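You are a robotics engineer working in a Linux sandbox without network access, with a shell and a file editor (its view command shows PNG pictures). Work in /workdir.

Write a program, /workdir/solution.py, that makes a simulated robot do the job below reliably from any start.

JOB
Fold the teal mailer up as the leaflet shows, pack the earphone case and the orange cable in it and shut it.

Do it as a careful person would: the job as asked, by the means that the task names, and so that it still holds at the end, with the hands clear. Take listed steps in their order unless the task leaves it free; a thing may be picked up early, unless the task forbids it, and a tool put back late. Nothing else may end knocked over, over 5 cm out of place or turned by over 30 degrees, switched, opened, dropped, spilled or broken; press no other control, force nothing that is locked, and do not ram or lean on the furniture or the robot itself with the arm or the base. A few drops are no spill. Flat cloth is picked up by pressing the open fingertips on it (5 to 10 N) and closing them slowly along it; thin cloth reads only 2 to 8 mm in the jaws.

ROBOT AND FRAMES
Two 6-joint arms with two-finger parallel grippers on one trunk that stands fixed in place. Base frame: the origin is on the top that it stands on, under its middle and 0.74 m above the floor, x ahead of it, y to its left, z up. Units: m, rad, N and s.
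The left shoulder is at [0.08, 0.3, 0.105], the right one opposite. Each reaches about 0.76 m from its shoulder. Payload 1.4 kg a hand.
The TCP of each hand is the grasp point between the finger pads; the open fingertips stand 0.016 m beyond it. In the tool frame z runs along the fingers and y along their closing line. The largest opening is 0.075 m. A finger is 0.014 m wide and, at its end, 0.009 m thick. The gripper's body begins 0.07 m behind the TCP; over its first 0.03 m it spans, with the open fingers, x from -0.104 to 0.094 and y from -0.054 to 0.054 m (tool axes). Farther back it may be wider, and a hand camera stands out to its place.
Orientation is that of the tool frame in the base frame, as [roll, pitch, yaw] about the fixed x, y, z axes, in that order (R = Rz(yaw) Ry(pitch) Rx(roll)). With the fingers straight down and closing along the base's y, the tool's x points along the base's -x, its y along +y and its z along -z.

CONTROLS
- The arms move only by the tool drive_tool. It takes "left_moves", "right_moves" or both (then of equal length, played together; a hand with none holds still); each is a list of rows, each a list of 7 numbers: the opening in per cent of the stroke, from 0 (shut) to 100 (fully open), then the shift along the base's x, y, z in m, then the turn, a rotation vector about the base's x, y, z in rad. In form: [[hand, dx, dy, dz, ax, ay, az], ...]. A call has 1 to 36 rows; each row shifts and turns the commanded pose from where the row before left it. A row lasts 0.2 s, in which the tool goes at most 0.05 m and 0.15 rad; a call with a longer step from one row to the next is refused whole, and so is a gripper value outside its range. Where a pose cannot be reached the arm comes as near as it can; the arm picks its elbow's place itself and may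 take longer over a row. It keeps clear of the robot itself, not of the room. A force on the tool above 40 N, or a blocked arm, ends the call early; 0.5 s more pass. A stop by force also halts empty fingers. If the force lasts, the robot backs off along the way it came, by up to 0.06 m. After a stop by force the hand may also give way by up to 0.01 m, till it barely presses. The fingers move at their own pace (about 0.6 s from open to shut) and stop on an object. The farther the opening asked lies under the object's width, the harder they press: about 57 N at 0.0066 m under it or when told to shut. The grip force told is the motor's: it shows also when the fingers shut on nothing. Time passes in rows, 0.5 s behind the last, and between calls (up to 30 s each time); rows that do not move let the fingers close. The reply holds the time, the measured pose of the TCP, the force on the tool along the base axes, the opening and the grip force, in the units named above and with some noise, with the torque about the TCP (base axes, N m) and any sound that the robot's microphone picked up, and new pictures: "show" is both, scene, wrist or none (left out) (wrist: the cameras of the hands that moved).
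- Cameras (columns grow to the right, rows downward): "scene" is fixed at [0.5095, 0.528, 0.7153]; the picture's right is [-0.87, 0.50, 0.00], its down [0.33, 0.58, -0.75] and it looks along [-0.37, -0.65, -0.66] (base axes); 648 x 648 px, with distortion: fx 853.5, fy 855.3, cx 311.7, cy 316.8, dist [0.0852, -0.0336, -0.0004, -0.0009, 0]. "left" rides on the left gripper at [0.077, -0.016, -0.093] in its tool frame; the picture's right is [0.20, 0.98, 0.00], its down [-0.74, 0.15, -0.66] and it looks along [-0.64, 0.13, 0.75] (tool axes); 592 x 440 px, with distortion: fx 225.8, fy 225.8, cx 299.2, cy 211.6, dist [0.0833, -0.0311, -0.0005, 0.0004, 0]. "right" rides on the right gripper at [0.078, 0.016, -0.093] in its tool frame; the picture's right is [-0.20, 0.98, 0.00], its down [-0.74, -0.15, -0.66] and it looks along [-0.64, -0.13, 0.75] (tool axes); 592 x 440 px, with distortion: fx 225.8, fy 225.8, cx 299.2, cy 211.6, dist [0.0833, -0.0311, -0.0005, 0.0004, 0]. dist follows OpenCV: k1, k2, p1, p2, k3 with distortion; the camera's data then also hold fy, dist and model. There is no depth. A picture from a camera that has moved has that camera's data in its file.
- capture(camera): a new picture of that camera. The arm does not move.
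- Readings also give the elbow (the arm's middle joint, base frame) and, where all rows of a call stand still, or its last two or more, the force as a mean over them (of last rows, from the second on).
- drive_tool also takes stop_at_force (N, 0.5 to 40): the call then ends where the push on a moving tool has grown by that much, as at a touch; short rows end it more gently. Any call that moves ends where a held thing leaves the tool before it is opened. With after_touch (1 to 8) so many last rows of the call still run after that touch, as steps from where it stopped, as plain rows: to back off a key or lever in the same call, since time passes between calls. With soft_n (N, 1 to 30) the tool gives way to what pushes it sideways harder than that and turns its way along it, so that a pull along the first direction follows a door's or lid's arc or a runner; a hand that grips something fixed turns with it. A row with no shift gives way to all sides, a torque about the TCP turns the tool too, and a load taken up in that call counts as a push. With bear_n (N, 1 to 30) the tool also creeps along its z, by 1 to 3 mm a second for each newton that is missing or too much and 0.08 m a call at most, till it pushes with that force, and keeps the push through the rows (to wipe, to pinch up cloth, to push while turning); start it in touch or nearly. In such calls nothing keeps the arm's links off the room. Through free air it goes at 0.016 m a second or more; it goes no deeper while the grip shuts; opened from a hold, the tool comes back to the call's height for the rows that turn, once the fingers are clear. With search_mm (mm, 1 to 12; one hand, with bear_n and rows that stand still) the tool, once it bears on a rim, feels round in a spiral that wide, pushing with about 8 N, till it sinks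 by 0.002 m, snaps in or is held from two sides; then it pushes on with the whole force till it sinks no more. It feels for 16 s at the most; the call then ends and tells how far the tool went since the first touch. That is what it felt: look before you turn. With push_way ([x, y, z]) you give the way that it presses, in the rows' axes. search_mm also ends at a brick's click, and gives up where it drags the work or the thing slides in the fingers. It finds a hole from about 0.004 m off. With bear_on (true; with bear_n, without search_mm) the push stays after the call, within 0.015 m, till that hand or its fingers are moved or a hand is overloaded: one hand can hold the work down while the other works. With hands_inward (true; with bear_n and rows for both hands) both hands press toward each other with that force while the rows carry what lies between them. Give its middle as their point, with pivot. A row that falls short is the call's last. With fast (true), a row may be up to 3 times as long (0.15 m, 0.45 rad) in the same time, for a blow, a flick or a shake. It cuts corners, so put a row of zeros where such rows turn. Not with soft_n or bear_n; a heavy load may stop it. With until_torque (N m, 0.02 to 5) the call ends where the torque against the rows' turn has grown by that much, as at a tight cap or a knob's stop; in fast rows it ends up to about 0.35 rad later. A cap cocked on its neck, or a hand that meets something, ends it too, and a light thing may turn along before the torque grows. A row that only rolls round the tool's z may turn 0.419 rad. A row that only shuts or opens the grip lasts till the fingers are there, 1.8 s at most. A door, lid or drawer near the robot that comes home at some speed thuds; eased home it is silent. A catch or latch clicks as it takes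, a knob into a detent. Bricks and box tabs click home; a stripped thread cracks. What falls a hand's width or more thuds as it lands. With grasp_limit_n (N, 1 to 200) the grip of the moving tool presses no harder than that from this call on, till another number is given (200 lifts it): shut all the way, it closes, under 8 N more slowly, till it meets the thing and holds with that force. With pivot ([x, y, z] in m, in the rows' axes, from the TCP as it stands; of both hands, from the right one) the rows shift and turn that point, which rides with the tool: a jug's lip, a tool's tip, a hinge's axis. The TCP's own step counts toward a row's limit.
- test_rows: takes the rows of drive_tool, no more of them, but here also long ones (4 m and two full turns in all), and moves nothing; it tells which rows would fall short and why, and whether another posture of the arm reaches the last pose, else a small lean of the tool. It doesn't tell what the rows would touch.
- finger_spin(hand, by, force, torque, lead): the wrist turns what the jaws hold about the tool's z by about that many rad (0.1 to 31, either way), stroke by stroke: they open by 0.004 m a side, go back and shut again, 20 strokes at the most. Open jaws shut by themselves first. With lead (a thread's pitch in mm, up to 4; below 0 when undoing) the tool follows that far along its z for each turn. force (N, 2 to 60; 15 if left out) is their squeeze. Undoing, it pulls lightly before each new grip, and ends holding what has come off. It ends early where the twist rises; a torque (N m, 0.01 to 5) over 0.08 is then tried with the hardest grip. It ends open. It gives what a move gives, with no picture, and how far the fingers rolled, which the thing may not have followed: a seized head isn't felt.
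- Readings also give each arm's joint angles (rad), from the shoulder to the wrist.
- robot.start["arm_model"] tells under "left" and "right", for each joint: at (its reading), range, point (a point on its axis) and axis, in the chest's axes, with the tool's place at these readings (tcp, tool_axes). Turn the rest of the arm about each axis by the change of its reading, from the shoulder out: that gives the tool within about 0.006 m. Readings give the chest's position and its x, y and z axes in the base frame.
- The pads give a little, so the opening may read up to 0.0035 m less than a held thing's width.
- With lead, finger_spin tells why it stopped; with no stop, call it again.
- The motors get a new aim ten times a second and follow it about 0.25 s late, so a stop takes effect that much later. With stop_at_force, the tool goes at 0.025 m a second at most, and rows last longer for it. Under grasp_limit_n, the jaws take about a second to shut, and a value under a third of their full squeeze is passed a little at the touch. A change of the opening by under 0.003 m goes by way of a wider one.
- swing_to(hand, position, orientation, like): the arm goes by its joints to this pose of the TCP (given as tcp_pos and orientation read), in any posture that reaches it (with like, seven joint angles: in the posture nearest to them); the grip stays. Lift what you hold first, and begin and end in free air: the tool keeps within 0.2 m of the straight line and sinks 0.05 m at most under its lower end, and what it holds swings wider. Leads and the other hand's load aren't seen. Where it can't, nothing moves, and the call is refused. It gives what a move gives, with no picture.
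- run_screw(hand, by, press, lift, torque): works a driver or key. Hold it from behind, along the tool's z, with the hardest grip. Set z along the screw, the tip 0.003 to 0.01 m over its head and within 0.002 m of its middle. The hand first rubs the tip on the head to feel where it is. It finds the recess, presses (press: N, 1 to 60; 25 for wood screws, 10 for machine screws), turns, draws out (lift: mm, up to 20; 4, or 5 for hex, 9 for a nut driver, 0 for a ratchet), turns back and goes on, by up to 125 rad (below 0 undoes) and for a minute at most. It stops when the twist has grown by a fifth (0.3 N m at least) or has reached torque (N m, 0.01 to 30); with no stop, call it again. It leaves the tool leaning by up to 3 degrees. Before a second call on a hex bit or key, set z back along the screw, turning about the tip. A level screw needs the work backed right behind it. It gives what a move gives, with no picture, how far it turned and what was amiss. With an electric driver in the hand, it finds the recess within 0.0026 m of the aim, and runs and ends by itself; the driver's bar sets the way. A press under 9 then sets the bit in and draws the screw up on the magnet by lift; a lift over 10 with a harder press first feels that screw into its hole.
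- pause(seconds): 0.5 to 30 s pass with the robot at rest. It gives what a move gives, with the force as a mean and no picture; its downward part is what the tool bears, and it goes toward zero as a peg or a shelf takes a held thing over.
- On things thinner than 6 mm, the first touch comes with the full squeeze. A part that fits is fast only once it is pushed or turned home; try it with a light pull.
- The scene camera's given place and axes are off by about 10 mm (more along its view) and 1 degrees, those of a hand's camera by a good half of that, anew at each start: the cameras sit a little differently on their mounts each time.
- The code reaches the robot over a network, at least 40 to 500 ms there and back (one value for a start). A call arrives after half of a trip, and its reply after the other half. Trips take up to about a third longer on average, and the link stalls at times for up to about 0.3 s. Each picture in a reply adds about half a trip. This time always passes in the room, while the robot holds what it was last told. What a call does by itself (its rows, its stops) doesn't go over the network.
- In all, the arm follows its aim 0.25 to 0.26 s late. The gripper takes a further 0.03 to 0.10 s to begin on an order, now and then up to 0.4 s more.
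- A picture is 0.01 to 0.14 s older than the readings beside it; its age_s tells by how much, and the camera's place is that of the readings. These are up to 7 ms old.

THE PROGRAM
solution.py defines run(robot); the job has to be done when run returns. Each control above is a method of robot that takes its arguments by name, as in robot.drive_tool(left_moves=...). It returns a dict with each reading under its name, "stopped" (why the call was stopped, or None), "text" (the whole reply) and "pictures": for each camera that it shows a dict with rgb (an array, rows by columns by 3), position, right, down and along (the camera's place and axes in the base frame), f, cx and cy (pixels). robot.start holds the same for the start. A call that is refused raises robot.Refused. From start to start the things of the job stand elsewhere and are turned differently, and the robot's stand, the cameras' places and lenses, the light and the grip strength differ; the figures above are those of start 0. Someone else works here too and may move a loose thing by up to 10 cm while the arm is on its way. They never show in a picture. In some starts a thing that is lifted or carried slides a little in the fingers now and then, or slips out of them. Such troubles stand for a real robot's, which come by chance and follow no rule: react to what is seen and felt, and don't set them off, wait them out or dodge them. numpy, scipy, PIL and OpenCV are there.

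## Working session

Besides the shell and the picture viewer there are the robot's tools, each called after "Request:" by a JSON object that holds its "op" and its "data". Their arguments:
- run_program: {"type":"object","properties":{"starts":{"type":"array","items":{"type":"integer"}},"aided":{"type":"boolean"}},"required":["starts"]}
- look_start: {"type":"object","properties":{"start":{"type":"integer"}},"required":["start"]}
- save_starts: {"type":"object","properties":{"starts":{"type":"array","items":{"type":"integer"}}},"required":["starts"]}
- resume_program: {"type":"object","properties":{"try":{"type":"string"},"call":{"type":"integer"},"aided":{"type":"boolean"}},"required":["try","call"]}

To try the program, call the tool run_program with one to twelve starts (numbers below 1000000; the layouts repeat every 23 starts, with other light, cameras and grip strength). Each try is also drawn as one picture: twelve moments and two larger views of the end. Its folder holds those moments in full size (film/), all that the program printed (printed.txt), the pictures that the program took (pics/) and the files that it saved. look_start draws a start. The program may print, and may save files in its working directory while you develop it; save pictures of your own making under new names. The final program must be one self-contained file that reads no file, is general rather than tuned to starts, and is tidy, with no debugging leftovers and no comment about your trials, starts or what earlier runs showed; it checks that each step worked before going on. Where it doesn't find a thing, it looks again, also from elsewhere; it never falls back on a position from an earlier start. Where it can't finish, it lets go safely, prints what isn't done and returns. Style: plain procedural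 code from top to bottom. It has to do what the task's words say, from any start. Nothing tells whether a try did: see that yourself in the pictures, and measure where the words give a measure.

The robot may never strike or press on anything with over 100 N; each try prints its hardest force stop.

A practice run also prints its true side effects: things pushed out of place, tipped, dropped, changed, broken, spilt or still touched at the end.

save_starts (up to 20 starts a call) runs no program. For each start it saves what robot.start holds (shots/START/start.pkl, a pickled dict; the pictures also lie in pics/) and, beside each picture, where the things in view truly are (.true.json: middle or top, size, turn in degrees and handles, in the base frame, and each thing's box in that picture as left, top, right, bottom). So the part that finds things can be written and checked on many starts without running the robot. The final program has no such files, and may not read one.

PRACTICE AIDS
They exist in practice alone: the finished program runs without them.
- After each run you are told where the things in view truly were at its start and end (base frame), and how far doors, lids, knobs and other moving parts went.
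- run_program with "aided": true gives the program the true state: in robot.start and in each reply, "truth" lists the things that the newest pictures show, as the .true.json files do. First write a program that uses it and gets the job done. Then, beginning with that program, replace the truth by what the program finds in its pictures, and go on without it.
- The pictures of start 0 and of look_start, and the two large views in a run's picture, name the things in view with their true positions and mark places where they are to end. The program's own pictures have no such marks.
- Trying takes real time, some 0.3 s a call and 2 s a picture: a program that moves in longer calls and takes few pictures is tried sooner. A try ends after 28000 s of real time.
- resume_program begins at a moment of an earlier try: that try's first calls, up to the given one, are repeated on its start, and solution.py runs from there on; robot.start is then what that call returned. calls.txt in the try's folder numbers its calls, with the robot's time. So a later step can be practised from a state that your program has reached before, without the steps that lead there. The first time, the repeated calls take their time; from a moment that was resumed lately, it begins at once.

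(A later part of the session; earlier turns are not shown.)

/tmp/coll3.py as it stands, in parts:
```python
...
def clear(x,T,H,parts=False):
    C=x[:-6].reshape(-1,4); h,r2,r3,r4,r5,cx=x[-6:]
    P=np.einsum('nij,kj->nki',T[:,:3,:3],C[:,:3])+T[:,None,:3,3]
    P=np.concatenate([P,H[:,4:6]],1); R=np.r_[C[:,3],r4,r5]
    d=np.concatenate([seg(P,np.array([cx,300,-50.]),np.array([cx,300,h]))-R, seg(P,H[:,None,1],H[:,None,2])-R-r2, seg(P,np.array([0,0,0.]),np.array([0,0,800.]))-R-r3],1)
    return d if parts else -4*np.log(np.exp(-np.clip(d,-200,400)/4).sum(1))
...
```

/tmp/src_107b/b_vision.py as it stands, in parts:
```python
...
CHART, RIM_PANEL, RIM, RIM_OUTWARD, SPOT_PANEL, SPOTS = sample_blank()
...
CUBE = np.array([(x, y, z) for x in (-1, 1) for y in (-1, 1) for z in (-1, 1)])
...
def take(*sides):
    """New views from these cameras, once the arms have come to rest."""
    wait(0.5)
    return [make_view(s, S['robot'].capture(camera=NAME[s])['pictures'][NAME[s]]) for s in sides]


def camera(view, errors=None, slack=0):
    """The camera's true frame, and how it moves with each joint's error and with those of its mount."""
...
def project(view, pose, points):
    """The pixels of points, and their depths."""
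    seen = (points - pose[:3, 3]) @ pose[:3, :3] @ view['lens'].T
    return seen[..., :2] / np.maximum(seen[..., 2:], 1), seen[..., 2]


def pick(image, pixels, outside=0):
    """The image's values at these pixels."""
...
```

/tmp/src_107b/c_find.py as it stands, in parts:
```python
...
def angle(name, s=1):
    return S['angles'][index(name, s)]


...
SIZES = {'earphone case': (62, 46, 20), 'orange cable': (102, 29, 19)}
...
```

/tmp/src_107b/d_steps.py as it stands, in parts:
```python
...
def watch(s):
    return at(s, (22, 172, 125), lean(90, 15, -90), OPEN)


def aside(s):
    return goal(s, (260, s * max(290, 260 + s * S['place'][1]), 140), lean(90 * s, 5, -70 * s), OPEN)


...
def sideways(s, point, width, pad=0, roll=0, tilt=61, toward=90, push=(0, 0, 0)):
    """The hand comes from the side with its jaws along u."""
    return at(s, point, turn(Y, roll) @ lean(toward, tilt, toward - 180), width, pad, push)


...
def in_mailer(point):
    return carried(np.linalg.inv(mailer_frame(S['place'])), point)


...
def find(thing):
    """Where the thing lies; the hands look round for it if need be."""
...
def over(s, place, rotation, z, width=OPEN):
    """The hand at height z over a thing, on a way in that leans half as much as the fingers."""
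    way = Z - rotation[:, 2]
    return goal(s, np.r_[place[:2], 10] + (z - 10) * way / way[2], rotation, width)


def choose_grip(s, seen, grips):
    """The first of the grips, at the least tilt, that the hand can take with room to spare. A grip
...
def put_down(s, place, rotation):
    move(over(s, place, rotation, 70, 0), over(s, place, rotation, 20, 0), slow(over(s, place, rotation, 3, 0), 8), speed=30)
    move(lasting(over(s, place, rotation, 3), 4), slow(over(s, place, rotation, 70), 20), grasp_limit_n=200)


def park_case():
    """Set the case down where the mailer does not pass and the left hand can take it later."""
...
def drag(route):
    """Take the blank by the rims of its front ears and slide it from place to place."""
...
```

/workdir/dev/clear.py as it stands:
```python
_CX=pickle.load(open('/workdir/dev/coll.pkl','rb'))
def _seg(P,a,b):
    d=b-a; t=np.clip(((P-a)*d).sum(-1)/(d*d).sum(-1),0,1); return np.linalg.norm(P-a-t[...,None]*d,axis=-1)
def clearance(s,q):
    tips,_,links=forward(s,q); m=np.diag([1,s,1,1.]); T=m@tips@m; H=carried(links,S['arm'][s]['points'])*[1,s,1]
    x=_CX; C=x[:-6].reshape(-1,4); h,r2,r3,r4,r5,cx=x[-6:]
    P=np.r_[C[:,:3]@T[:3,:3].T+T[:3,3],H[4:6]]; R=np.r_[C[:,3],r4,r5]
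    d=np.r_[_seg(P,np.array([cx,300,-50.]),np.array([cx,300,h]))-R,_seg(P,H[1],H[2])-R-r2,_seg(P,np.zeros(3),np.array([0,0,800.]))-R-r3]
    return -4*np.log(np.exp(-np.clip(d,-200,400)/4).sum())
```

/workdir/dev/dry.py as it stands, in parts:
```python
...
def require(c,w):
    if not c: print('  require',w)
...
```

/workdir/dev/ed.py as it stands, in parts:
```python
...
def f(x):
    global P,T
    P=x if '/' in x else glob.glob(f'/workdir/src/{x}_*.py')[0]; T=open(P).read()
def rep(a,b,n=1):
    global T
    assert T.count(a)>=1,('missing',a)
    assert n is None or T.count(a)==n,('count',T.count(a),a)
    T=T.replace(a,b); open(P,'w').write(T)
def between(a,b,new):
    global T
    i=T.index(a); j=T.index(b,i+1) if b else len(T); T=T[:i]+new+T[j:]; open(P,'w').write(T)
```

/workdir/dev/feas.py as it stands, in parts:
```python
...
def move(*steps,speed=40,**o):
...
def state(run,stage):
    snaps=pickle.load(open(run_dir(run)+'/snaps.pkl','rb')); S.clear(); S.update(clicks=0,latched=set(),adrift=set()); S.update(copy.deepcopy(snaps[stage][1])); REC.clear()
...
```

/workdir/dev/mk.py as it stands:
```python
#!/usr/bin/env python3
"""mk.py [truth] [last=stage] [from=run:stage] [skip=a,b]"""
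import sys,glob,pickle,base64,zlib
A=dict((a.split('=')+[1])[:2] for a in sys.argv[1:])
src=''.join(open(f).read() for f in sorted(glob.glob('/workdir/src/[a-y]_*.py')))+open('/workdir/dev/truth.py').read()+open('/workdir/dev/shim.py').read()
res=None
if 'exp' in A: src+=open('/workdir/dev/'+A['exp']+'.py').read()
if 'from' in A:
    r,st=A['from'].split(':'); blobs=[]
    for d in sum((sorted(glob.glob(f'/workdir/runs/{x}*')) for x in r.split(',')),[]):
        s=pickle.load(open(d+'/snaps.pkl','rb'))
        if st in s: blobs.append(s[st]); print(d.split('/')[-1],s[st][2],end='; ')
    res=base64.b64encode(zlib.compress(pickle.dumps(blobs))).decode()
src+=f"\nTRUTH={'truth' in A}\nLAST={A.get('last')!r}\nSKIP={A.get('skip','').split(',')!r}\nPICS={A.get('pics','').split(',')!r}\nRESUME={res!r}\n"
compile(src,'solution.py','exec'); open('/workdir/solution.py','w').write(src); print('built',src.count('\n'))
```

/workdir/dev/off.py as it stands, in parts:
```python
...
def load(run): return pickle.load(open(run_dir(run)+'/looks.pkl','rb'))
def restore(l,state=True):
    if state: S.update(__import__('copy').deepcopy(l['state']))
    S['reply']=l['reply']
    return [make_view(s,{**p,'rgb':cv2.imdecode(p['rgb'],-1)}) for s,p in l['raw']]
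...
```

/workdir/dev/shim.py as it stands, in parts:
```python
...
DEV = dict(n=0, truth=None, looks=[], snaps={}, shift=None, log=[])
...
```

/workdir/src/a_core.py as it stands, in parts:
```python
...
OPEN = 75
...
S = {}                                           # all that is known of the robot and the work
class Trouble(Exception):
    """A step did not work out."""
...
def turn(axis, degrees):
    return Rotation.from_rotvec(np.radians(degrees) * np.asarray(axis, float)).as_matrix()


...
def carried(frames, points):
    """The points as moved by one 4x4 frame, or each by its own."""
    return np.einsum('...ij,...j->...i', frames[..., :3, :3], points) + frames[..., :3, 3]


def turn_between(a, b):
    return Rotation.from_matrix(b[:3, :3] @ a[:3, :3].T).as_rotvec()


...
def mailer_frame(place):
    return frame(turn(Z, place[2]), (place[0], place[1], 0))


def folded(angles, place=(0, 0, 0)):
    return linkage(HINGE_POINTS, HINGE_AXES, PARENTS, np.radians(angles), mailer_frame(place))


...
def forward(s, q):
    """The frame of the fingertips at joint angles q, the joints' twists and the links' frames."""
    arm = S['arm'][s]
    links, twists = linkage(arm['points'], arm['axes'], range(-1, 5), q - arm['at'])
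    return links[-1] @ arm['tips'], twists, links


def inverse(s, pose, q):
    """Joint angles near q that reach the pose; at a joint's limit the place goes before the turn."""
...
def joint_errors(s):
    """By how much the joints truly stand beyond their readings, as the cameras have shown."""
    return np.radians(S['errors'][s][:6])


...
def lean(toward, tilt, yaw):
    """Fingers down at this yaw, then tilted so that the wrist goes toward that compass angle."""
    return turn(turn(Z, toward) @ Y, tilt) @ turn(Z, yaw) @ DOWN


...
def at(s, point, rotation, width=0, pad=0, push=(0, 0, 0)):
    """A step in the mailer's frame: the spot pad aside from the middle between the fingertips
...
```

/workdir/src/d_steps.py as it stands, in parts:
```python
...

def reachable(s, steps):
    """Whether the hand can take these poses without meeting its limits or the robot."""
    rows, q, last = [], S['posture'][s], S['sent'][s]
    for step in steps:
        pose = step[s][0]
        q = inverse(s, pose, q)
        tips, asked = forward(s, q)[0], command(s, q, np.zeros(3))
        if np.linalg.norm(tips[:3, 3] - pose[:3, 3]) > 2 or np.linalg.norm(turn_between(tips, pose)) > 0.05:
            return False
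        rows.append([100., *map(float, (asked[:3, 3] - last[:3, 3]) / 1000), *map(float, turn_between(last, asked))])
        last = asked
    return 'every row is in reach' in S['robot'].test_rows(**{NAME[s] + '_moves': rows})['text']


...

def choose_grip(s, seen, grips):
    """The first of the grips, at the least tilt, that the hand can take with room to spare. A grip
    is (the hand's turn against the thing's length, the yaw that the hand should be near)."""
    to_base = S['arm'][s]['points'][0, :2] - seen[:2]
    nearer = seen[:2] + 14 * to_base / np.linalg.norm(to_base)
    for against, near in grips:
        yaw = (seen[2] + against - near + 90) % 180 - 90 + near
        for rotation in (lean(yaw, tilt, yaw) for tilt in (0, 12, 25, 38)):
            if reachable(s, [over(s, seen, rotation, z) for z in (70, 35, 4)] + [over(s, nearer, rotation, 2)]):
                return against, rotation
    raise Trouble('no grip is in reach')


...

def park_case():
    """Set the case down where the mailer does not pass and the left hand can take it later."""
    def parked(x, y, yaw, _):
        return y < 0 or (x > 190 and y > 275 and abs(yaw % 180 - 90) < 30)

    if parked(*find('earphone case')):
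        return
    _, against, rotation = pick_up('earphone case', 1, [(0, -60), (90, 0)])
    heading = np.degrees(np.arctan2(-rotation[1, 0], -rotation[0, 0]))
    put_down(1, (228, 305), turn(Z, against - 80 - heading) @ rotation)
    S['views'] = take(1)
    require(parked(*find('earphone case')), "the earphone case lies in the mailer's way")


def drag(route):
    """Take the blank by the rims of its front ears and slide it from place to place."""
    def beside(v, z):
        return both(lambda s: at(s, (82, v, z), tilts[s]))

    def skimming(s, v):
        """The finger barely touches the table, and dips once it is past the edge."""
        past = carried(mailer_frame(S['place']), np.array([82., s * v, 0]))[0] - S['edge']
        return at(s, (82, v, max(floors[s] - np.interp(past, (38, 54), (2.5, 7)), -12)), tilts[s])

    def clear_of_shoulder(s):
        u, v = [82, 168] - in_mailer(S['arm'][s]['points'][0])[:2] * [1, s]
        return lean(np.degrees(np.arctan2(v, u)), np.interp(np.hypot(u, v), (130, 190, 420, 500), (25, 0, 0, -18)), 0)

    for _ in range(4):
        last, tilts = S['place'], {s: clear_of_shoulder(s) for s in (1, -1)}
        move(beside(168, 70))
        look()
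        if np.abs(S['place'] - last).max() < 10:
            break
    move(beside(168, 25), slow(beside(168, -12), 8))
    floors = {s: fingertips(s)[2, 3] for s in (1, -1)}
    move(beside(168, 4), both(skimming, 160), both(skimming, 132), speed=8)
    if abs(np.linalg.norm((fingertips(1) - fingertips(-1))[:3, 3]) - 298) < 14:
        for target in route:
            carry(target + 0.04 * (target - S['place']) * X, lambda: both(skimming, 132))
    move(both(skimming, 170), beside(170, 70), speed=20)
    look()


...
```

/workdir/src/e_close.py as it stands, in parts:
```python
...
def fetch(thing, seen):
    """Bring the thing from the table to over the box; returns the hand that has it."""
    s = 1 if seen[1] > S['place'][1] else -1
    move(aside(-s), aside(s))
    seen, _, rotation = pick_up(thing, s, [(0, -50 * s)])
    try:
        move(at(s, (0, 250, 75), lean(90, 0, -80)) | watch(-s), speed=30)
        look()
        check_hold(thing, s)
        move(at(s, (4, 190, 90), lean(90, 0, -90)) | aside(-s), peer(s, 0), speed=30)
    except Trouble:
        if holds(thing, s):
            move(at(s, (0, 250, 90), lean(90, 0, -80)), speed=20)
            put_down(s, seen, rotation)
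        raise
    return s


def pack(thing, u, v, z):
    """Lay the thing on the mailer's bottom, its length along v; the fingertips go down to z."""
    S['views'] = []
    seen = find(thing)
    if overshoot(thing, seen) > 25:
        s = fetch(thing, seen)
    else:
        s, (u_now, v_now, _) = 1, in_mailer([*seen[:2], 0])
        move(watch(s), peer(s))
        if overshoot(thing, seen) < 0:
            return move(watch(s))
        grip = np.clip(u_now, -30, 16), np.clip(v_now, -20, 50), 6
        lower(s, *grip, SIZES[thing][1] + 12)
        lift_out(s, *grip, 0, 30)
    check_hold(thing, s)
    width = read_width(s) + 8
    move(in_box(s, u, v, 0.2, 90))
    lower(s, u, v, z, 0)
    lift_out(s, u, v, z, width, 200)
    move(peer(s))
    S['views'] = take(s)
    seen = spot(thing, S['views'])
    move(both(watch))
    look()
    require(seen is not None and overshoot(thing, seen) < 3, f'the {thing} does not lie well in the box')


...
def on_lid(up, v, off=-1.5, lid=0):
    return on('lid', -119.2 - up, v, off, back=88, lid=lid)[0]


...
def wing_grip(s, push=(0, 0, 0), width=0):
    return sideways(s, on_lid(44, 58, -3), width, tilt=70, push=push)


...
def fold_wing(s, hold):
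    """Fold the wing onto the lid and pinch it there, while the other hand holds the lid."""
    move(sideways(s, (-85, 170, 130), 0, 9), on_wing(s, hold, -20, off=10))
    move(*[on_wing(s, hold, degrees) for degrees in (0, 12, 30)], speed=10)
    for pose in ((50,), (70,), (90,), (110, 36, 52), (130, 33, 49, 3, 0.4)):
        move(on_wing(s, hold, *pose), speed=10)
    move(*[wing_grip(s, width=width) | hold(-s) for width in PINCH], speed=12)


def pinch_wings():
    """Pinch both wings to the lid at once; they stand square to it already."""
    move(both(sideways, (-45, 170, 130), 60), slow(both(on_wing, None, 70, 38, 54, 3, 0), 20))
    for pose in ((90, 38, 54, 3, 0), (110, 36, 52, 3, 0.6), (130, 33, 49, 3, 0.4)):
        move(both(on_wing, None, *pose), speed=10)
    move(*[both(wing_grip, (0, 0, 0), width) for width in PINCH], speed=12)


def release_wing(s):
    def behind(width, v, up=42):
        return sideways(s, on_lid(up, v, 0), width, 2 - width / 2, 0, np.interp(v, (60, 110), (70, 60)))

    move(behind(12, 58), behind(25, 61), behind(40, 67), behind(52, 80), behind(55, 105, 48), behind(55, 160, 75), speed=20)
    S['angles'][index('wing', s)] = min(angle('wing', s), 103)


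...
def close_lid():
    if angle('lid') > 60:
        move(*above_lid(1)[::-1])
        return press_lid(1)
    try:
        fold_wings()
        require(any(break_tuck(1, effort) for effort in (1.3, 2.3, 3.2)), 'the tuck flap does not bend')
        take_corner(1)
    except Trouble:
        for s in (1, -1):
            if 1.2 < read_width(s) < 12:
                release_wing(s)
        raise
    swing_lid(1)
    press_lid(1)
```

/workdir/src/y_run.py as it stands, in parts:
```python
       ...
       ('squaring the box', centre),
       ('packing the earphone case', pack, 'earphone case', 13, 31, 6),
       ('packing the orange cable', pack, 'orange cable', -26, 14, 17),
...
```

```bash
cd /workdir; cat > /tmp/map.py <<'E'
exec(open('/workdir/dev/feas.py').read())
state('108_start221','case')
q0={s:inverse(s,aside(s)[s][0],S['posture'][s]) for s in (1,-1)}
def reachable(s,steps):
    q=q0[s]
    for st in steps:
        pose=st[s][0]; q=inverse(s,pose,q); tips=forward(s,q)[0]
        if np.linalg.norm(tips[:3,3]-pose[:3,3])>2 or np.linalg.norm(turn_between(tips,pose))>0.05 or clearance(s,q-joint_errors(s))<2: return False
    return True
def ok(s,seen,rot):
    to_base=S['arm'][s]['points'][0,:2]-seen[:2]; nearer=seen[:2]+8*to_base/np.linalg.norm(to_base)
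    return reachable(s,[over(s,seen,rot,z) for z in (70,35,4)]+[over(s,nearer,rot,2)])
def options(s,seen):
    d=seen[:2]-S['arm'][s]['points'][0,:2]; out=np.degrees(np.arctan2(d[1],d[0]))
    for c,(against,near) in zip('aA',((0,-50),(0,130))):
        yaw=(seen[2]+against-near+90)%180-90+near
        for t in (0,12,25,38,-12,-25,-38):
            yield c+str(t),lean(yaw,t,yaw)
    for c,(against,near) in zip('bB',((90,0),(90,180))):
        yaw=(seen[2]+against-near+90)%180-90+near
        for t in (0,12,25,38,50,-12,-25,-38):
            yield c+str(t),lean(yaw,t,yaw)
if __name__=='__main__':
  yaw=float(sys.argv[1])
  xs=range(90,331,20); print('     '+''.join(f'{x:>6}' for x in xs))
  for y in range(400,99,-25):
    row=''
    for x in xs:
        seen=np.array([x,y,yaw,1.])
        row+=f"{next((n for n,r in options(1,seen) if ok(1,seen,r)),'-'):>6}"
    print(f'{y:>5}'+row)
E
time python3 /tmp/map.py 100
```

```text
         90   110   130   150   170   190   210   230   250   270   290   310   330
  400   A25    A0    A0    A0    A0    a0    a0    a0    a0    a0    a0    a0    a0
  375   A38   A25   A12    A0    A0    a0    a0    a0    a0    a0    a0    a0    a0
  350     -     -   A25   A25    A0    a0    a0    a0    a0    a0    a0    a0    a0
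  325     -     -   A38   A38   A25   a12    a0    a0    a0    a0    a0    a0    a0
  300     -     -     -   b38   A38   a12    a0    a0    a0    a0    a0    a0    a0
  275     -     -     -   b25   a38    a0    a0    a0    a0    a0    a0    a0    a0
  250     -   b50   b25   b12   a25    a0    a0    a0    a0    a0    a0    a0    a0
  225   b38   b25   a38   a38   a12    a0    a0    a0    a0    a0    a0    a0    a0
  200   a38   a38   a25   a25   a12    a0    a0    a0    a0    a0    a0    a0    a0
  175   a25   a25   a12   a12    a0    a0    a0    a0    a0    a0    a0    a0    a0
  150   a12   a12    a0    a0    a0    a0    a0    a0    a0    a0    a0    a0    a0
  125    a0    a0    a0    a0    a0    a0    a0    a0    a0    a0    a0    a0    a0
  100    a0    a0    a0    a0    a0    a0    a0    a0    a0    a0    a0    a0    a0
real	0m4.576s
user	0m4.661s
sys	0m0.096s
```

```bash
cd /workdir; cat > /tmp/mc.py <<'E'
__name__='x'
exec(open('/tmp/map.py').read())
from collections import Counter
rng=np.random.default_rng(0)
case=[(202,185,103),(202,360,111),(153,230,104),(152,198,94),(141,194,129),(168,185,120),(165,182,92),(153,225,95),(196,221,85),(128,187,129),(114,174,78),(147,177,77),(196,227,74),(140,186,88),(205,201,113),(208,341,81),(148,215,98),(151,207,90),(131,174,73),(157,198,109),(174,173,111),(115,187,81)]
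cable=[(159,-437,6),(181,-431,16),(210,-423,12),(242,-416,18),(144,-433,-26),(152,-439,-24),(188,-385,-26),(142,-425,25),(155,-442,-12),(206,-419,35),(149,-448,21),(254,-411,2),(255,-263,-10),(136,-447,1),(136,-423,-27),(161,-430,-32)]
def opts(s,seen,kinds):
    for c,against,near,tilts in kinds:
        yaw=(seen[2]+against-near*s+90)%180-90+near*s
        for t in tilts: yield c+str(t),lean(yaw,t,yaw)
K=[('a',0,-50,(0,12,25,38)),('b',90,0,(0,12,25,38)),('a',0,-50,(50,)),('b',90,0,(50,)),('a',0,-50,(-12,-25,-38)),('b',90,0,(-12,-25,-38)),('A',0,130,(0,12,25,38,50))]
for name,s,P,size in (('parked',1,[(230,305,100)],(62,46)),('start',1,case,(62,46)),('cable',-1,cable,(102,29))):
    C=Counter();bad=[]
    while sum(C.values())<300:
        p=np.array(P[rng.integers(len(P))],float); a=rng.uniform(0,6.283); p[:2]+=rng.uniform(40,100)*np.array([np.cos(a),np.sin(a)]); p[2]+=rng.uniform(-10,10)
        c=(CUBE*[*size,0]/2)@turn(Z,p[2]).T+[*p[:2],0]; c[:,1]*=s
        if ((c[:,0]<108)&(c[:,1]>195)&(c[:,1]<405)).any() or np.hypot(p[0],p[1])<90: continue
        n=next((n for n,r in opts(s,p,[k for k in K if s>0 or k[1]==0]) if ok(s,np.r_[p,1],r)),'-'); C[n]+=1
        if n=='-': bad.append(p.round().astype(int).tolist())
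    print(name,sorted(C.items())); print(bad[:14])
E
time python3 /tmp/mc.py
```

```text
parked [('A25', 1), ('A38', 5), ('A50', 3), ('a0', 220), ('a12', 15), ('a25', 9), ('a38', 9), ('b25', 16), ('b38', 22)]
[]
start [('A38', 1), ('a0', 210), ('a12', 33), ('a25', 12), ('a38', 10), ('b0', 9), ('b12', 4), ('b25', 12), ('b38', 9)]
[]
cable [('-', 8), ('A0', 1), ('a0', 253), ('a12', 24), ('a25', 11), ('a38', 3)]
[[161, -352, 34], [162, -352, 12], [162, -358, -16], [172, -357, 15], [92, -424, 23], [162, -349, 17], [172, -325, 39], [139, -386, 42]]
real	0m9.479s
user	0m9.663s
sys	0m0.064s
```

```bash
cd /workdir; cat > /tmp/cs.py <<'E'
exec(open('/workdir/dev/off.py').read())
import glob
for d in sorted(glob.glob('/workdir/runs/'+sys.argv[1]+'_*')):
    L=pickle.load(open(d+'/looks.pkl','rb')); snaps=pickle.load(open(d+'/snaps.pkl','rb'))
    if 'cable' not in snaps: continue
    out=''
    for i,l in enumerate(L[:-1]):
        if l['n']>snaps['cable'][2]-6 and 'look' in l and l['tag'].split(':')[0] in('pack','check_unmoved','fold_wings','take_corner','regroup','break_tuck'):
            views=restore(l); S['place']=L[i+1]['state']['place']
            v=[x for x in views if x['side']==0][0]
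            r,g,b=v['rgb']; warm,yellow=np.log(r/g),np.log(g/b); col=((yellow<-0.22)&(warm>0.02)&(warm-yellow>0.42)).astype(np.float32)
            G=np.moveaxis(np.mgrid[-60:60:.5,-95:95:.5],0,-1); P=carried(mailer_frame(S['place']),np.dstack([G,np.full(G.shape[:2],22.)]))
            m=pick(col,project(v,camera(v)[0],P)[0],0)>0.5
            c=G[m]
            out+=f" {l['tag'][:6]}({np.percentile(c[:,0],1):.0f},{np.percentile(c[:,1],1):.0f})" if len(c)>300 else f" {l['tag'][:6]}-"
    print(d[-3:],out)
E
python3 /tmp/cs.py 108
```

```text
211  pack:2(-12,-14) pack:2(-12,-13) check_(-13,-5) fold_w(-10,-13) fold_w(-4,-14) break_(-4,-14) break_(-2,-13) regrou(4,10) fold_w(-4,-13) break_(-2,-12) take_c(-2,-8)
212  pack:2(5,0) pack:2(4,1) check_(2,2) fold_w(-10,0) fold_w(-4,2) break_(-2,2) break_(-2,2) break_(-2,4) regrou(49,-18) fold_w(-4,2) break_(-5,2) take_c(-0,2) regrou(-32,20) fold_w(-4,1) break_(-4,3) take_c(-0,4)
213  pack:2- pack:2- check_- fold_w(-9,4) fold_w(-4,6) break_(-1,6) take_c(-0,8) regrou- fold_w(-0,10) break_(0,10) take_c(4,11)
214  pack:2(-12,1) pack:2(-13,2) check_(-12,6) fold_w(-10,2) fold_w(-2,4) break_(-0,4) break_(-1,4) regrou(-3,10) fold_w(-2,7) break_(-1,7) take_c(5,8)
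215  pack:2(-11,-1) pack:2(-12,-0) check_(-18,-2) fold_w(-11,0) fold_w(-6,0) break_(-4,0) take_c(-0,4) regrou(-6,12) fold_w(-2,4) break_(-2,5) take_c(4,8)
216  pack:2(-10,-8) pack:2(-6,-10) check_(1,-9) fold_w(-5,-10) fold_w(2,-10) break_(4,-10) take_c(4,-8) regrou-
217  pack:2(-8,0) pack:2(-9,-0) check_(-5,-2) fold_w(-8,-1) fold_w(-2,-1) break_(0,-0) break_(3,0) regrou(17,-4) fold_w(4,1) break_(8,2) take_c(8,6) regrou(13,4) fold_w(9,8) break_(8,4) take_c(10,6)
218  pack:2- pack:2- check_- fold_w(-0,-16) fold_w(6,-16) break_(6,-16) take_c(8,-16) regrou-
219  pack:2(-8,-10) pack:2(-10,-10) check_(-9,-10) fold_w(-8,-11) fold_w(-2,-10) break_(-2,-10) break_(-2,-10) regrou(0,-0) fold_w(0,-8) break_(0,-8) take_c(4,-8)
220  pack:2(-10,-1) pack:2(-10,-0) check_(-7,2) fold_w(-11,-1) fold_w(-6,-2) break_(-4,-1) take_c(-5,0) regrou(8,22) fold_w(-4,4) break_(-2,4) take_c(8,4)
224  pack:2(-11,0) pack:2(-13,1) check_(-0,6) fold_w(-11,2) fold_w(-6,0) break_(-5,1) break_(-4,2) regrou(11,4) fold_w(-2,2) break_(-2,4) take_c(0,4)
```

```bash
cd /workdir; cp -r src /tmp/src_108; cat dev/ed.py; cat dev/f1.py; grep -n "RIM" src/b_vision.py | head
```

```text
"""exec me; then f('d'); rep(a,b); saved at once"""
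import glob
def f(x):
    global P,T
    P=x if '/' in x else glob.glob(f'/workdir/src/{x}_*.py')[0]; T=open(P).read()
def rep(a,b,n=1):
    global T
    assert T.count(a)>=1,('missing',a)
    assert n is None or T.count(a)==n,('count',T.count(a),a)
    T=T.replace(a,b); open(P,'w').write(T)
def between(a,b,new):
    global T
    i=T.index(a); j=T.index(b,i+1) if b else len(T); T=T[:i]+new+T[j:]; open(P,'w').write(T)

# ======== fault injection ========
_require, _release_wing, _break_tuck, _overshoot, _begin2 = require, release_wing, break_tuck, overshoot, begin
ONCE = set()
def once(key):
    if key in ONCE: return False
    ONCE.add(key); print('INJECT', key); return True
def begin(spy):
    _begin2(spy); ONCE.clear(); DEV['mode'] = int(abs(sum(spy.start['left_joint angles']) + sum(spy.start['right_joint angles'])) * 1000 + 0.5) % 3; print('MODE', DEV['mode'])
def require(c, w):
    if DEV['mode'] == 1 and w == 'a wing of the lid stands out' and once(w): c = False
    if DEV['mode'] == 0 and w == 'the lid is not down' and once(w): c = False
    if DEV['mode'] == 0 and w == 'the earphone case does not lie well in the box' and once(w): c = False; DEV['bad'] = 1
    _require(c, w)
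def overshoot(thing, seen):
    out = _overshoot(thing, seen); print('   OVER', thing, round(out, 1), in_mailer([*seen[:2], 0]))
    if DEV.get('bad') and sys._getframe(1).f_lineno - sys._getframe(1).f_code.co_firstlineno > 6: DEV['bad'] = 0; return 5
    return out
def release_wing(s):
    if DEV['mode'] == 2 and s == -1 and once('release'): raise Trouble('injected')
    _release_wing(s)
def break_tuck(s, effort):
    out = _break_tuck(s, effort); print('   BREAK', effort, out, angle('tuck'))
    return out and not (DEV['mode'] == 2 and once('break'))
25:CHART, RIM_PANEL, RIM, RIM_OUTWARD, SPOT_PANEL, SPOTS = sample_blank()
26:CUT = CHART[tuple(np.round(2 * ((RIM + 2 * RIM_OUTWARD)[:, :2] + [295, 235])).astype(int).T)] < 0
118:    eye, parts = pose[:3, 3], frames[RIM_PANEL]
120:    points = carried(parts, RIM + np.outer(upper[RIM_PANEL], CARD * Z))
121:    outward = np.einsum('nij,nj->ni', parts[:, :3, :3], RIM_OUTWARD)
133:    return RIM_PANEL[i], points[i], pixels[i], across[i] * (np.sign(spread) / scale)[i, None], scale[i], free
214:    own, eye = CUT & (RIM_PANEL == panel), pose[:3, 3]
215:    points = carried(frames[panel], RIM[own] + CARD / 2 * Z)
216:    outward, sight = RIM_OUTWARD[own] @ frames[panel, :3, :3].T, eye - points
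```

```bash
cd /workdir; python3 - <<'E'
exec(open('dev/ed.py').read())
f('d')
rep('''def reachable(s, steps):
    """Whether the hand can take these poses without meeting its limits or the robot."""
''','''def meets_mailer(pose):
    """Whether the gripper's body would touch a part of the mailer that stands up."""
    rim = carried(folded(S['angles'], S['place'])[0][RIM_PANEL], RIM)
    x, y, z = carried(np.linalg.inv(pose), rim[rim[:, 2] > 30]).T
    return ((np.abs(x) < np.minimum(115, 25 - z)) & (np.abs(y) < 62) & (z < 0)).any()


def reachable(s, steps):
    """Whether the hand can take these poses without meeting its limits, the robot or the mailer."""
''')
rep('''        if np.linalg.norm(tips[:3, 3] - pose[:3, 3]) > 2 or np.linalg.norm(turn_between(tips, pose)) > 0.05:
''','''        if meets_mailer(pose) or np.linalg.norm((tips - pose)[:3, 3]) > 2 or np.linalg.norm(turn_between(tips, pose)) > 0.05:
''')
rep("for tilt in (0, 12, 25, 38)):","for tilt in (0, 12, 25, 38, -12, -25, -38)):")
f('e')
rep('''    move(aside(-s), aside(s))
    seen, _, rotation''','''    move(aside(-s), aside(s))
    if thing == 'earphone case':
        park_case()
    seen, _, rotation''')
rep("return sideways(s, on_lid(44, 58, -3), width, tilt=70, push=push)",
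    '''"""The jaws pinch wing and lid near their crease; farther in, the tall fingers would bar the tuck flap."""
    return sideways(s, on_lid(44, 63, -3), width, tilt=70, push=push)''')
rep("(110, 36, 52), (130, 33, 49, 3, 0.4)):","(110, 33, 52), (130, 28, 49, 3, 0.4)):")
rep("(110, 36, 52, 3, 0.6), (130, 33, 49, 3, 0.4)):","(110, 33, 52, 3, 0.6), (130, 28, 49, 3, 0.4)):")
rep("move(behind(12, 58), behind(25, 61), behind(40, 67),","move(behind(12, 62), behind(25, 63), behind(40, 68),")
rep("for effort in (1.3, 2.3, 3.2))","for effort in (1.3, 2.3))")
f('y')
rep("'earphone case', 13, 31, 6)","'earphone case', 13, 26, 6)")
E
cat > /tmp/map2.py <<'E'
exec(open('/workdir/dev/feas.py').read())
state('108_start221','case')
class R:
    def test_rows(o,**k): return {'text':'every row is in reach' if OK[0] else ''}
S['robot']=R(); OK=[1]
_reach=reachable
def reachable(s,steps):
    q=S['posture'][s]; OK[0]=1
    for st in steps:
        q=inverse(s,st[s][0],q)
        if clearance(s,q-joint_errors(s))<2: OK[0]=0
    return _reach(s,steps)
for s in (1,-1): S['posture'][s]=inverse(s,aside(s)[s][0],S['posture'][s])
print(S['place'])
for yaw in (100,20):
  xs=range(110,371,20); print('     '+''.join(f'{x:>6}' for x in xs))
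  for y in range(375,120,-25):
    row=''
    for x in xs:
        try:
            a,rot=choose_grip(1,np.array([x,y,yaw,1.]),[(0,-60),(90,0)])
            heading = np.degrees(np.arctan2(-rot[1, 0], -rot[0, 0])); r2=turn(Z, a - 80 - heading) @ rot
            good=reachable(1,[over(1,np.array([228,305]),r2,z) for z in (70,20,3)])
            row+=f"{'ab'[a>0]+'%d'%round(np.degrees(np.arcsin(-rot[2,0])))+'!'*(not good):>6}"
        except Trouble: row+='     -'
    print(f'{y:>5}'+row)
E
time python3 /tmp/map2.py
```

```text
[309.2   5.1  -1. ]
        110   130   150   170   190   210   230   250   270   290   310   330   350   370
  375     -     - b-38!  b-25  a-12    a0    a0    a0    a0    a0    a0    a0    a0    a0
  350     -     - b-38!  b-25 a-25!    a0    a0    a0    a0    a0    a0    a0    a0    a0
  325     -     -     - b-38!  b-25    a0    a0    a0    a0    a0    a0    a0    a0    a0
  300     -     - b-38!  b-25  b-25    a0    a0    a0    a0    a0    a0    a0    a0    a0
  275     -     - b-38!  b-25  b-12    a0    a0    a0    a0    a0    a0    a0    a0    a0
  250     - b-38!  b-12    b0    a0   a12   a12   a12   a12   a12    a0    a0    a0    a0
  225  b-25  b-12    b0    b0   a25   a25   a25   a25   a25   a25    a0    a0    a0    a0
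  200 a-38!    b0    b0    b0   a38   a38   a38   a38   a38   a38   a12   a12   a12   a12
  175 a-25!  b12!  b25!  b38!   a38   a38     -     -     -     -     -   a25   a25   a25
  150  a-12  a-12    a0  b38!  b38!     -     -     -     -     -     -   a38   a38   a38
  125    a0    a0    a0  b38!  b38!     -     -     -     -     -     -     -     -     -
        110   130   150   170   190   210   230   250   270   290   310   330   350   370
  375     - a-38! a-38! a-25!  a-12  a-12    a0    a0    a0    a0    a0    a0    a0    a0
  350     -     - a-38! a-25!  a-12  a-12    a0    a0    a0    a0    a0    a0    a0    a0
  325     -     - a-38! a-25!  a-12  a-12    a0    a0    a0    a0    a0    a0    a0    a0
  300     -     - a-38! a-25!  a-12    a0    a0    a0    a0    a0    a0    a0    a0    a0
  275     -     - a-38!  a-12    a0    a0    a0    a0    a0    a0    a0    a0    a0    a0
  250     - a-25!  a-12    a0    a0    a0    a0    a0    a0    a0    a0    a0    a0    a0
  225 a-38! a-25!  a-12    a0    a0    a0    a0    a0    a0 a-25! a-25!  a-12    a0    a0
  200 a-25!  a-12    a0    a0    a0    a0  b38!  b38!  b38!  b38! a-25! a-25!  a-12    a0
  175    a0    a0    a0   a38     -     -     -     -     -     -  b25!  b25!  b25!  b25!
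  150   a12   a12   a25   a38   a38     -     -     -     -     -     -     -     -     -
  125   a12   a12   a25   a38     -     -     -     -     -     -     -     -     -     -
real	0m21.818s
user	0m21.895s
sys	0m0.080s
```

```bash
cd /workdir; python3 - <<'E'
exec(open('dev/ed.py').read())
f('d')
rep("(np.abs(y) < 62) & (z < 0)).any()","(np.abs(y) < 62) & (-135 < z) & (z < 0)).any()")
E
cat >> /tmp/map2.py <<'E'
for yaw in (-80,10):
  for t in (-38,-25,-12,12,25,38):
    q=S['posture'][1]; o=''
    for z in (70,20,3):
        pose=over(1,np.array([228,305]),lean(yaw,t,yaw),z)[1][0]; q=inverse(1,pose,q); tips=forward(1,q)[0]
        o+=f' [{meets_mailer(pose)*1} c{clearance(1,q-joint_errors(1)):.0f} e{np.linalg.norm((tips-pose)[:3,3]):.0f} a{np.degrees(np.linalg.norm(turn_between(tips,pose))):.0f}]'
    print(yaw,t,o,np.degrees(q).round())
E
sed -i 's/np.arcsin(-rot\[2,0\])/np.arcsin(rot[2,0])/' /tmp/map2.py; python3 /tmp/map2.py
```

```text
[309.2   5.1  -1. ]
        110   130   150   170   190   210   230   250   270   290   310   330   350   370
  375     -     -  b38!   b25   a12    a0    a0    a0    a0    a0    a0    a0    a0    a0
  350     -     -  b38!   b25  a25!    a0    a0    a0    a0    a0    a0    a0    a0    a0
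  325     -     -     -  b38!  a25!    a0    a0    a0    a0    a0    a0    a0    a0    a0
  300     -     -  b38!   b25   b25    a0    a0    a0    a0    a0    a0    a0    a0    a0
  275     -     -  b38!   b25   b12    a0    a0    a0    a0    a0    a0    a0    a0    a0
  250     -  b38!   b12    b0    a0  a-12  a-12  a-12  a-12  a-12    a0    a0    a0    a0
  225   b25   b12  a38!    b0  a-25  a-25  a-25  a-25  a-25  a-25    a0    a0    a0    a0
  200  a38!  a38!  a25!    b0  a-38  a-38  a-38  a-38  a-38  a-38  a-12  a-12  a-12  a-12
  175  a25!  a25!  a25! b-38!  a-38  a-38     -     -     -     -     -  a-25  a-25  a-25
  150   a12   a12    a0 b-38! b-38!     -     -     -     -     -     -  a-38  a-38  a-38
  125    a0    a0    a0 b-38! b-38!     -     -     -     -     -     -     -     -     -
        110   130   150   170   190   210   230   250   270   290   310   330   350   370
  375     -  a38!  a38!  a25!   a12   a12    a0    a0    a0    a0    a0    a0    a0    a0
  350     -     -  a38!  a25!   a12   a12    a0    a0    a0    a0    a0    a0    a0    a0
  325     -     -  a38!  a25!   a12   a12    a0    a0    a0    a0    a0    a0    a0    a0
  300     -     -  a38!  a25!   a12    a0    a0    a0    a0    a0    a0    a0    a0    a0
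  275     -     -  a38!   a12    a0    a0    a0    a0    a0    a0    a0    a0    a0    a0
  250     -  a25!   a12    a0    a0    a0    a0    a0    a0    a0    a0    a0    a0    a0
  225  a38!  a25!   a12    a0    a0    a0    a0    a0    a0  a25!  a25!   a12    a0    a0
  200  a25!   a12    a0    a0    a0    a0 b-38! b-38! b-38! b-38!  a25!  a25!   a12    a0
  175    a0    a0    a0  a-38     -     -     -     -     -     - b-25! b-25! b-25! b-25!
  150  a-12  a-12  a-25  a-38  a-38     -     -     -     -     -     -     -     -     -
  125  a-12  a-12  a-25  a-38     -     -     -     -     -     -     -     -     -     -
-80 -38  [0 c42 e0 a2] [0 c34 e0 a0] [0 c36 e0 a0] [ -27.  -11.  143.   62.   54. -112.]
-80 -25  [0 c43 e0 a0] [0 c36 e0 a0] [0 c38 e0 a0] [-14. -19. 144.  57.  65. -95.]
-80 -12  [0 c44 e0 a0] [0 c37 e0 a0] [0 c40 e0 a0] [  0. -20. 144.  54.  78. -80.]
-80 12  [0 c52 e0 a0] [0 c45 e0 a0] [0 c48 e0 a0] [ 22.  -8. 140.  55. 100. -57.]
-80 25  [1 c57 e0 a0] [0 c53 e0 a0] [0 c54 e0 a0] [ 30.   3. 136.  58. 109. -47.]
-80 38  [1 c56 e0 a0] [0 c54 e0 a0] [0 c54 e0 a0] [ 36.  16. 132.  62. 116. -38.]
10 -38  [0 c-23 e0 a0] [0 c-30 e0 a0] [0 c-26 e0 a0] [  5. -58. 164.  37.  99.  12.]
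10 -25  [0 c-2 e0 a0] [0 c-21 e0 a0] [0 c-20 e0 a0] [  1. -39. 155.  39.  94.  10.]
10 -12  [0 c21 e0 a0] [0 c4 e0 a0] [0 c-0 e0 a0] [ -2. -22. 146.  45.  92.   8.]
10 12  [0 c50 e0 a0] [0 c44 e0 a0] [0 c42 e0 a0] [ -4.   5. 128.  59.  89.   6.]
10 25  [0 c56 e0 a0] [0 c55 e0 a0] [0 c55 e0 a0] [ -5.  18. 118.  68.  88.   4.]
10 38  [0 c57 e1 a6] [0 c59 e0 a0] [0 c60 e0 a0] [ -6.  31. 109.  77.  87.   4.]
```

```bash
cd /workdir; python3 - <<'E'
exec(open('dev/ed.py').read())
f('d')
between("def choose_grip(s, seen, grips):","    seen = find(thing)\n    for _ in range(4):",'''def choose_grip(thing, s, seen):
    """The hand's turn against the thing's length, and its rotation, for the first grip that it can take
    with room to spare: across the thing or, if that fits between the jaws, along it."""
    to_base = S['arm'][s]['points'][0, :2] - seen[:2]
    nearer = seen[:2] + 14 * to_base / np.linalg.norm(to_base)
    for against, near in [(0, -50 * s), (90, 0)][:1 + (SIZES[thing][0] < OPEN)]:
        yaw = (seen[2] + against - near + 90) % 180 - 90 + near
        for rotation in (lean(yaw, tilt, yaw) for tilt in (0, 12, 25, 38, -12, -25, -38)):
            if reachable(s, [over(s, seen, rotation, z) for z in (70, 35, 4)] + [over(s, nearer, rotation, 2)]):
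                return against, rotation
    raise Trouble('no grip is in reach')


def pick_up(thing, s):
    """Take the thing with hand s; returns where it lay, the grip's turn and the hand's rotation."""
''')
rep("choose_grip(s, seen, grips)","choose_grip(thing, s, seen)")
between("def park_case():","def drag(route):",'''def put_aside(s, against, rotation):
    """Set the held thing down where the mailer does not pass and the hand can take it across."""
    heading = np.degrees(np.arctan2(-rotation[1, 0], -rotation[0, 0]))
    put_down(s, (228, 305 * s), turn(Z, s * (against - 80) - heading) @ rotation)
    S['views'] = take(s)


def park_case():
    def parked(x, y, yaw, _):
        return y < 0 or (x > 190 and y > 275 and abs(yaw % 180 - 90) < 30)

    if not parked(*find('earphone case')):
        put_aside(1, *pick_up('earphone case', 1)[1:])
        require(parked(*find('earphone case')), "the earphone case lies in the mailer's way")


''')
f('e')
rep('''    if thing == 'earphone case':
        park_case()
    seen, _, rotation = pick_up(thing, s, [(0, -50 * s)])
''','''    seen, against, rotation = pick_up(thing, s)
    if against:
        put_aside(s, against, rotation)
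        return fetch(thing, find(thing))
''')
E
sed -n '/^def fetch/,/^def pack/p' src/e_close.py
```

```text
def fetch(thing, seen):
    """Bring the thing from the table to over the box; returns the hand that has it."""
    s = 1 if seen[1] > S['place'][1] else -1
    move(aside(-s), aside(s))
    seen, against, rotation = pick_up(thing, s)
    if against:
        put_aside(s, against, rotation)
        return fetch(thing, find(thing))
    try:
        move(at(s, (0, 250, 75), lean(90, 0, -80)) | watch(-s), speed=30)
        look()
        check_hold(thing, s)
        move(at(s, (4, 190, 90), lean(90, 0, -90)) | aside(-s), peer(s, 0), speed=30)
    except Trouble:
        if holds(thing, s):
            move(at(s, (0, 250, 90), lean(90, 0, -80)), speed=20)
            put_down(s, seen, rotation)
        raise
    return s


def pack(thing, u, v, z):
```

```bash
cd /workdir; python3 - <<'E'
exec(open('dev/ed.py').read())
f('e')
rep("        return fetch(thing, find(thing))\n","        raise Trouble(f'the {thing} had to be laid handier first')\n")
rep("move(at(s, (0, 250, 75), lean(90, 0, -80)) | watch(-s), speed=30)","move(at(s, (-70, 300, 75), lean(90, 0, -80)), at(s, (0, 250, 75), lean(90, 0, -80)) | watch(-s), speed=30)")
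E
cat > dev/f2.py <<'E'

# ======== fault injection ========
_fetch, _break_tuck, _overshoot, _begin2, _choose = fetch, break_tuck, overshoot, begin, choose_grip
ONCE = set()
def once(key):
    if key in ONCE: return False
    ONCE.add(key); print('INJECT', key); return True
def begin(spy):
    _begin2(spy); ONCE.clear(); DEV['mode'] = int(abs(sum(spy.start['left_joint angles']) + sum(spy.start['right_joint angles'])) * 1000 + 0.5) % 4; print('MODE', DEV['mode'])
def overshoot(thing, seen):
    out = _overshoot(thing, seen); print('   OVER', thing, round(out, 1), in_mailer([*seen[:2], 0]))
    return out
def choose_grip(thing, s, seen):
    if DEV.get('force'):
        against, tilt = DEV['force']; near = 0 if against else -50
        yaw = (seen[2] + against - near + 90) % 180 - 90 + near
        return against, lean(yaw, tilt, yaw)
    out = _choose(thing, s, seen); print('   GRIP', out[0], round(np.degrees(np.arcsin(out[1][2, 0]))))
    return out
def fetch(thing, seen):
    if thing == 'earphone case' and DEV['mode'] < 3 and seen[0] > 215 and 290 < seen[1] < 320 and once('displace'):
        DEV['force'], to = [((90, 25), (162, 268)), ((0, -25), (250, 222)), ((0, 18), (160, 232))][DEV['mode']]
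        move(aside(-1), aside(1))
        try: _, _, rotation = pick_up(thing, 1)
        finally: DEV['force'] = None
        move(over(1, (185, 300), rotation, 70, 0)) if DEV['mode'] == 2 else 0
        put_down(1, np.array(to), rotation)
        move(over(1, (200, 290), rotation, 110), aside(1)); S['views'] = take(1, -1, 0); seen = find(thing)
    return _fetch(thing, seen)
def break_tuck(s, effort):
    out = _break_tuck(s, effort); print('   BREAK', effort, out, angle('tuck'))
    return out
E
python3 dev/dry.py 106_start133 case 2>&1 | tail -20; python3 dev/dry.py 106_start133 park 2>&1 | head -5; python3 - <<'E'
import sys
sys.argv=['x']
exec(open('/workdir/dev/feas.py').read())
state('108_start221','case')
for (ag,t),to in [((90, 25), (162, 268)), ((0, -25), (250, 222)), ((0, 18), (160, 232))]:
    yaw=10 if ag else -80; rot=lean(yaw,t,yaw); q=inverse(1,aside(1)[1][0],S['posture'][1]); o=''
    for p,z in (((228,305),70),((228,305),4),((185,300),70),(to,70),(to,3),((200,290),110)):
        pose=over(1,np.array(p),rot,z)[1][0]; q=inverse(1,pose,q); tips=forward(1,q)[0]
        o+=f' [{meets_mailer(pose)*1} c{clearance(1,q-joint_errors(1)):.0f} e{np.linalg.norm((tips-pose)[:3,3]):.0f} a{np.degrees(np.linalg.norm(turn_between(tips,pose))):.0f}]'
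    print(o)
E
```

```text
== case 0
  require the earphone case does not lie well in the box
== cable 25
  require the orange cable does not lie well in the box
== lid 52
ok 154
again ok
== park 0
== edge 0
Traceback (most recent call last):
  File "/workdir/dev/dry.py", line 33, in <module>
    print('==',name,round(S['robot'].t)); stage(*a)
```

```bash
cd /workdir; sed -i 's/((0, 18), (160, 232))/((0, 15), (164, 236))/' dev/f2.py; python3 dev/mk.py exp=f2; python3 -m pyflakes solution.py 2>/dev/null | grep -v "redefinition\|imported but" | head
```

```text
built 1882
```

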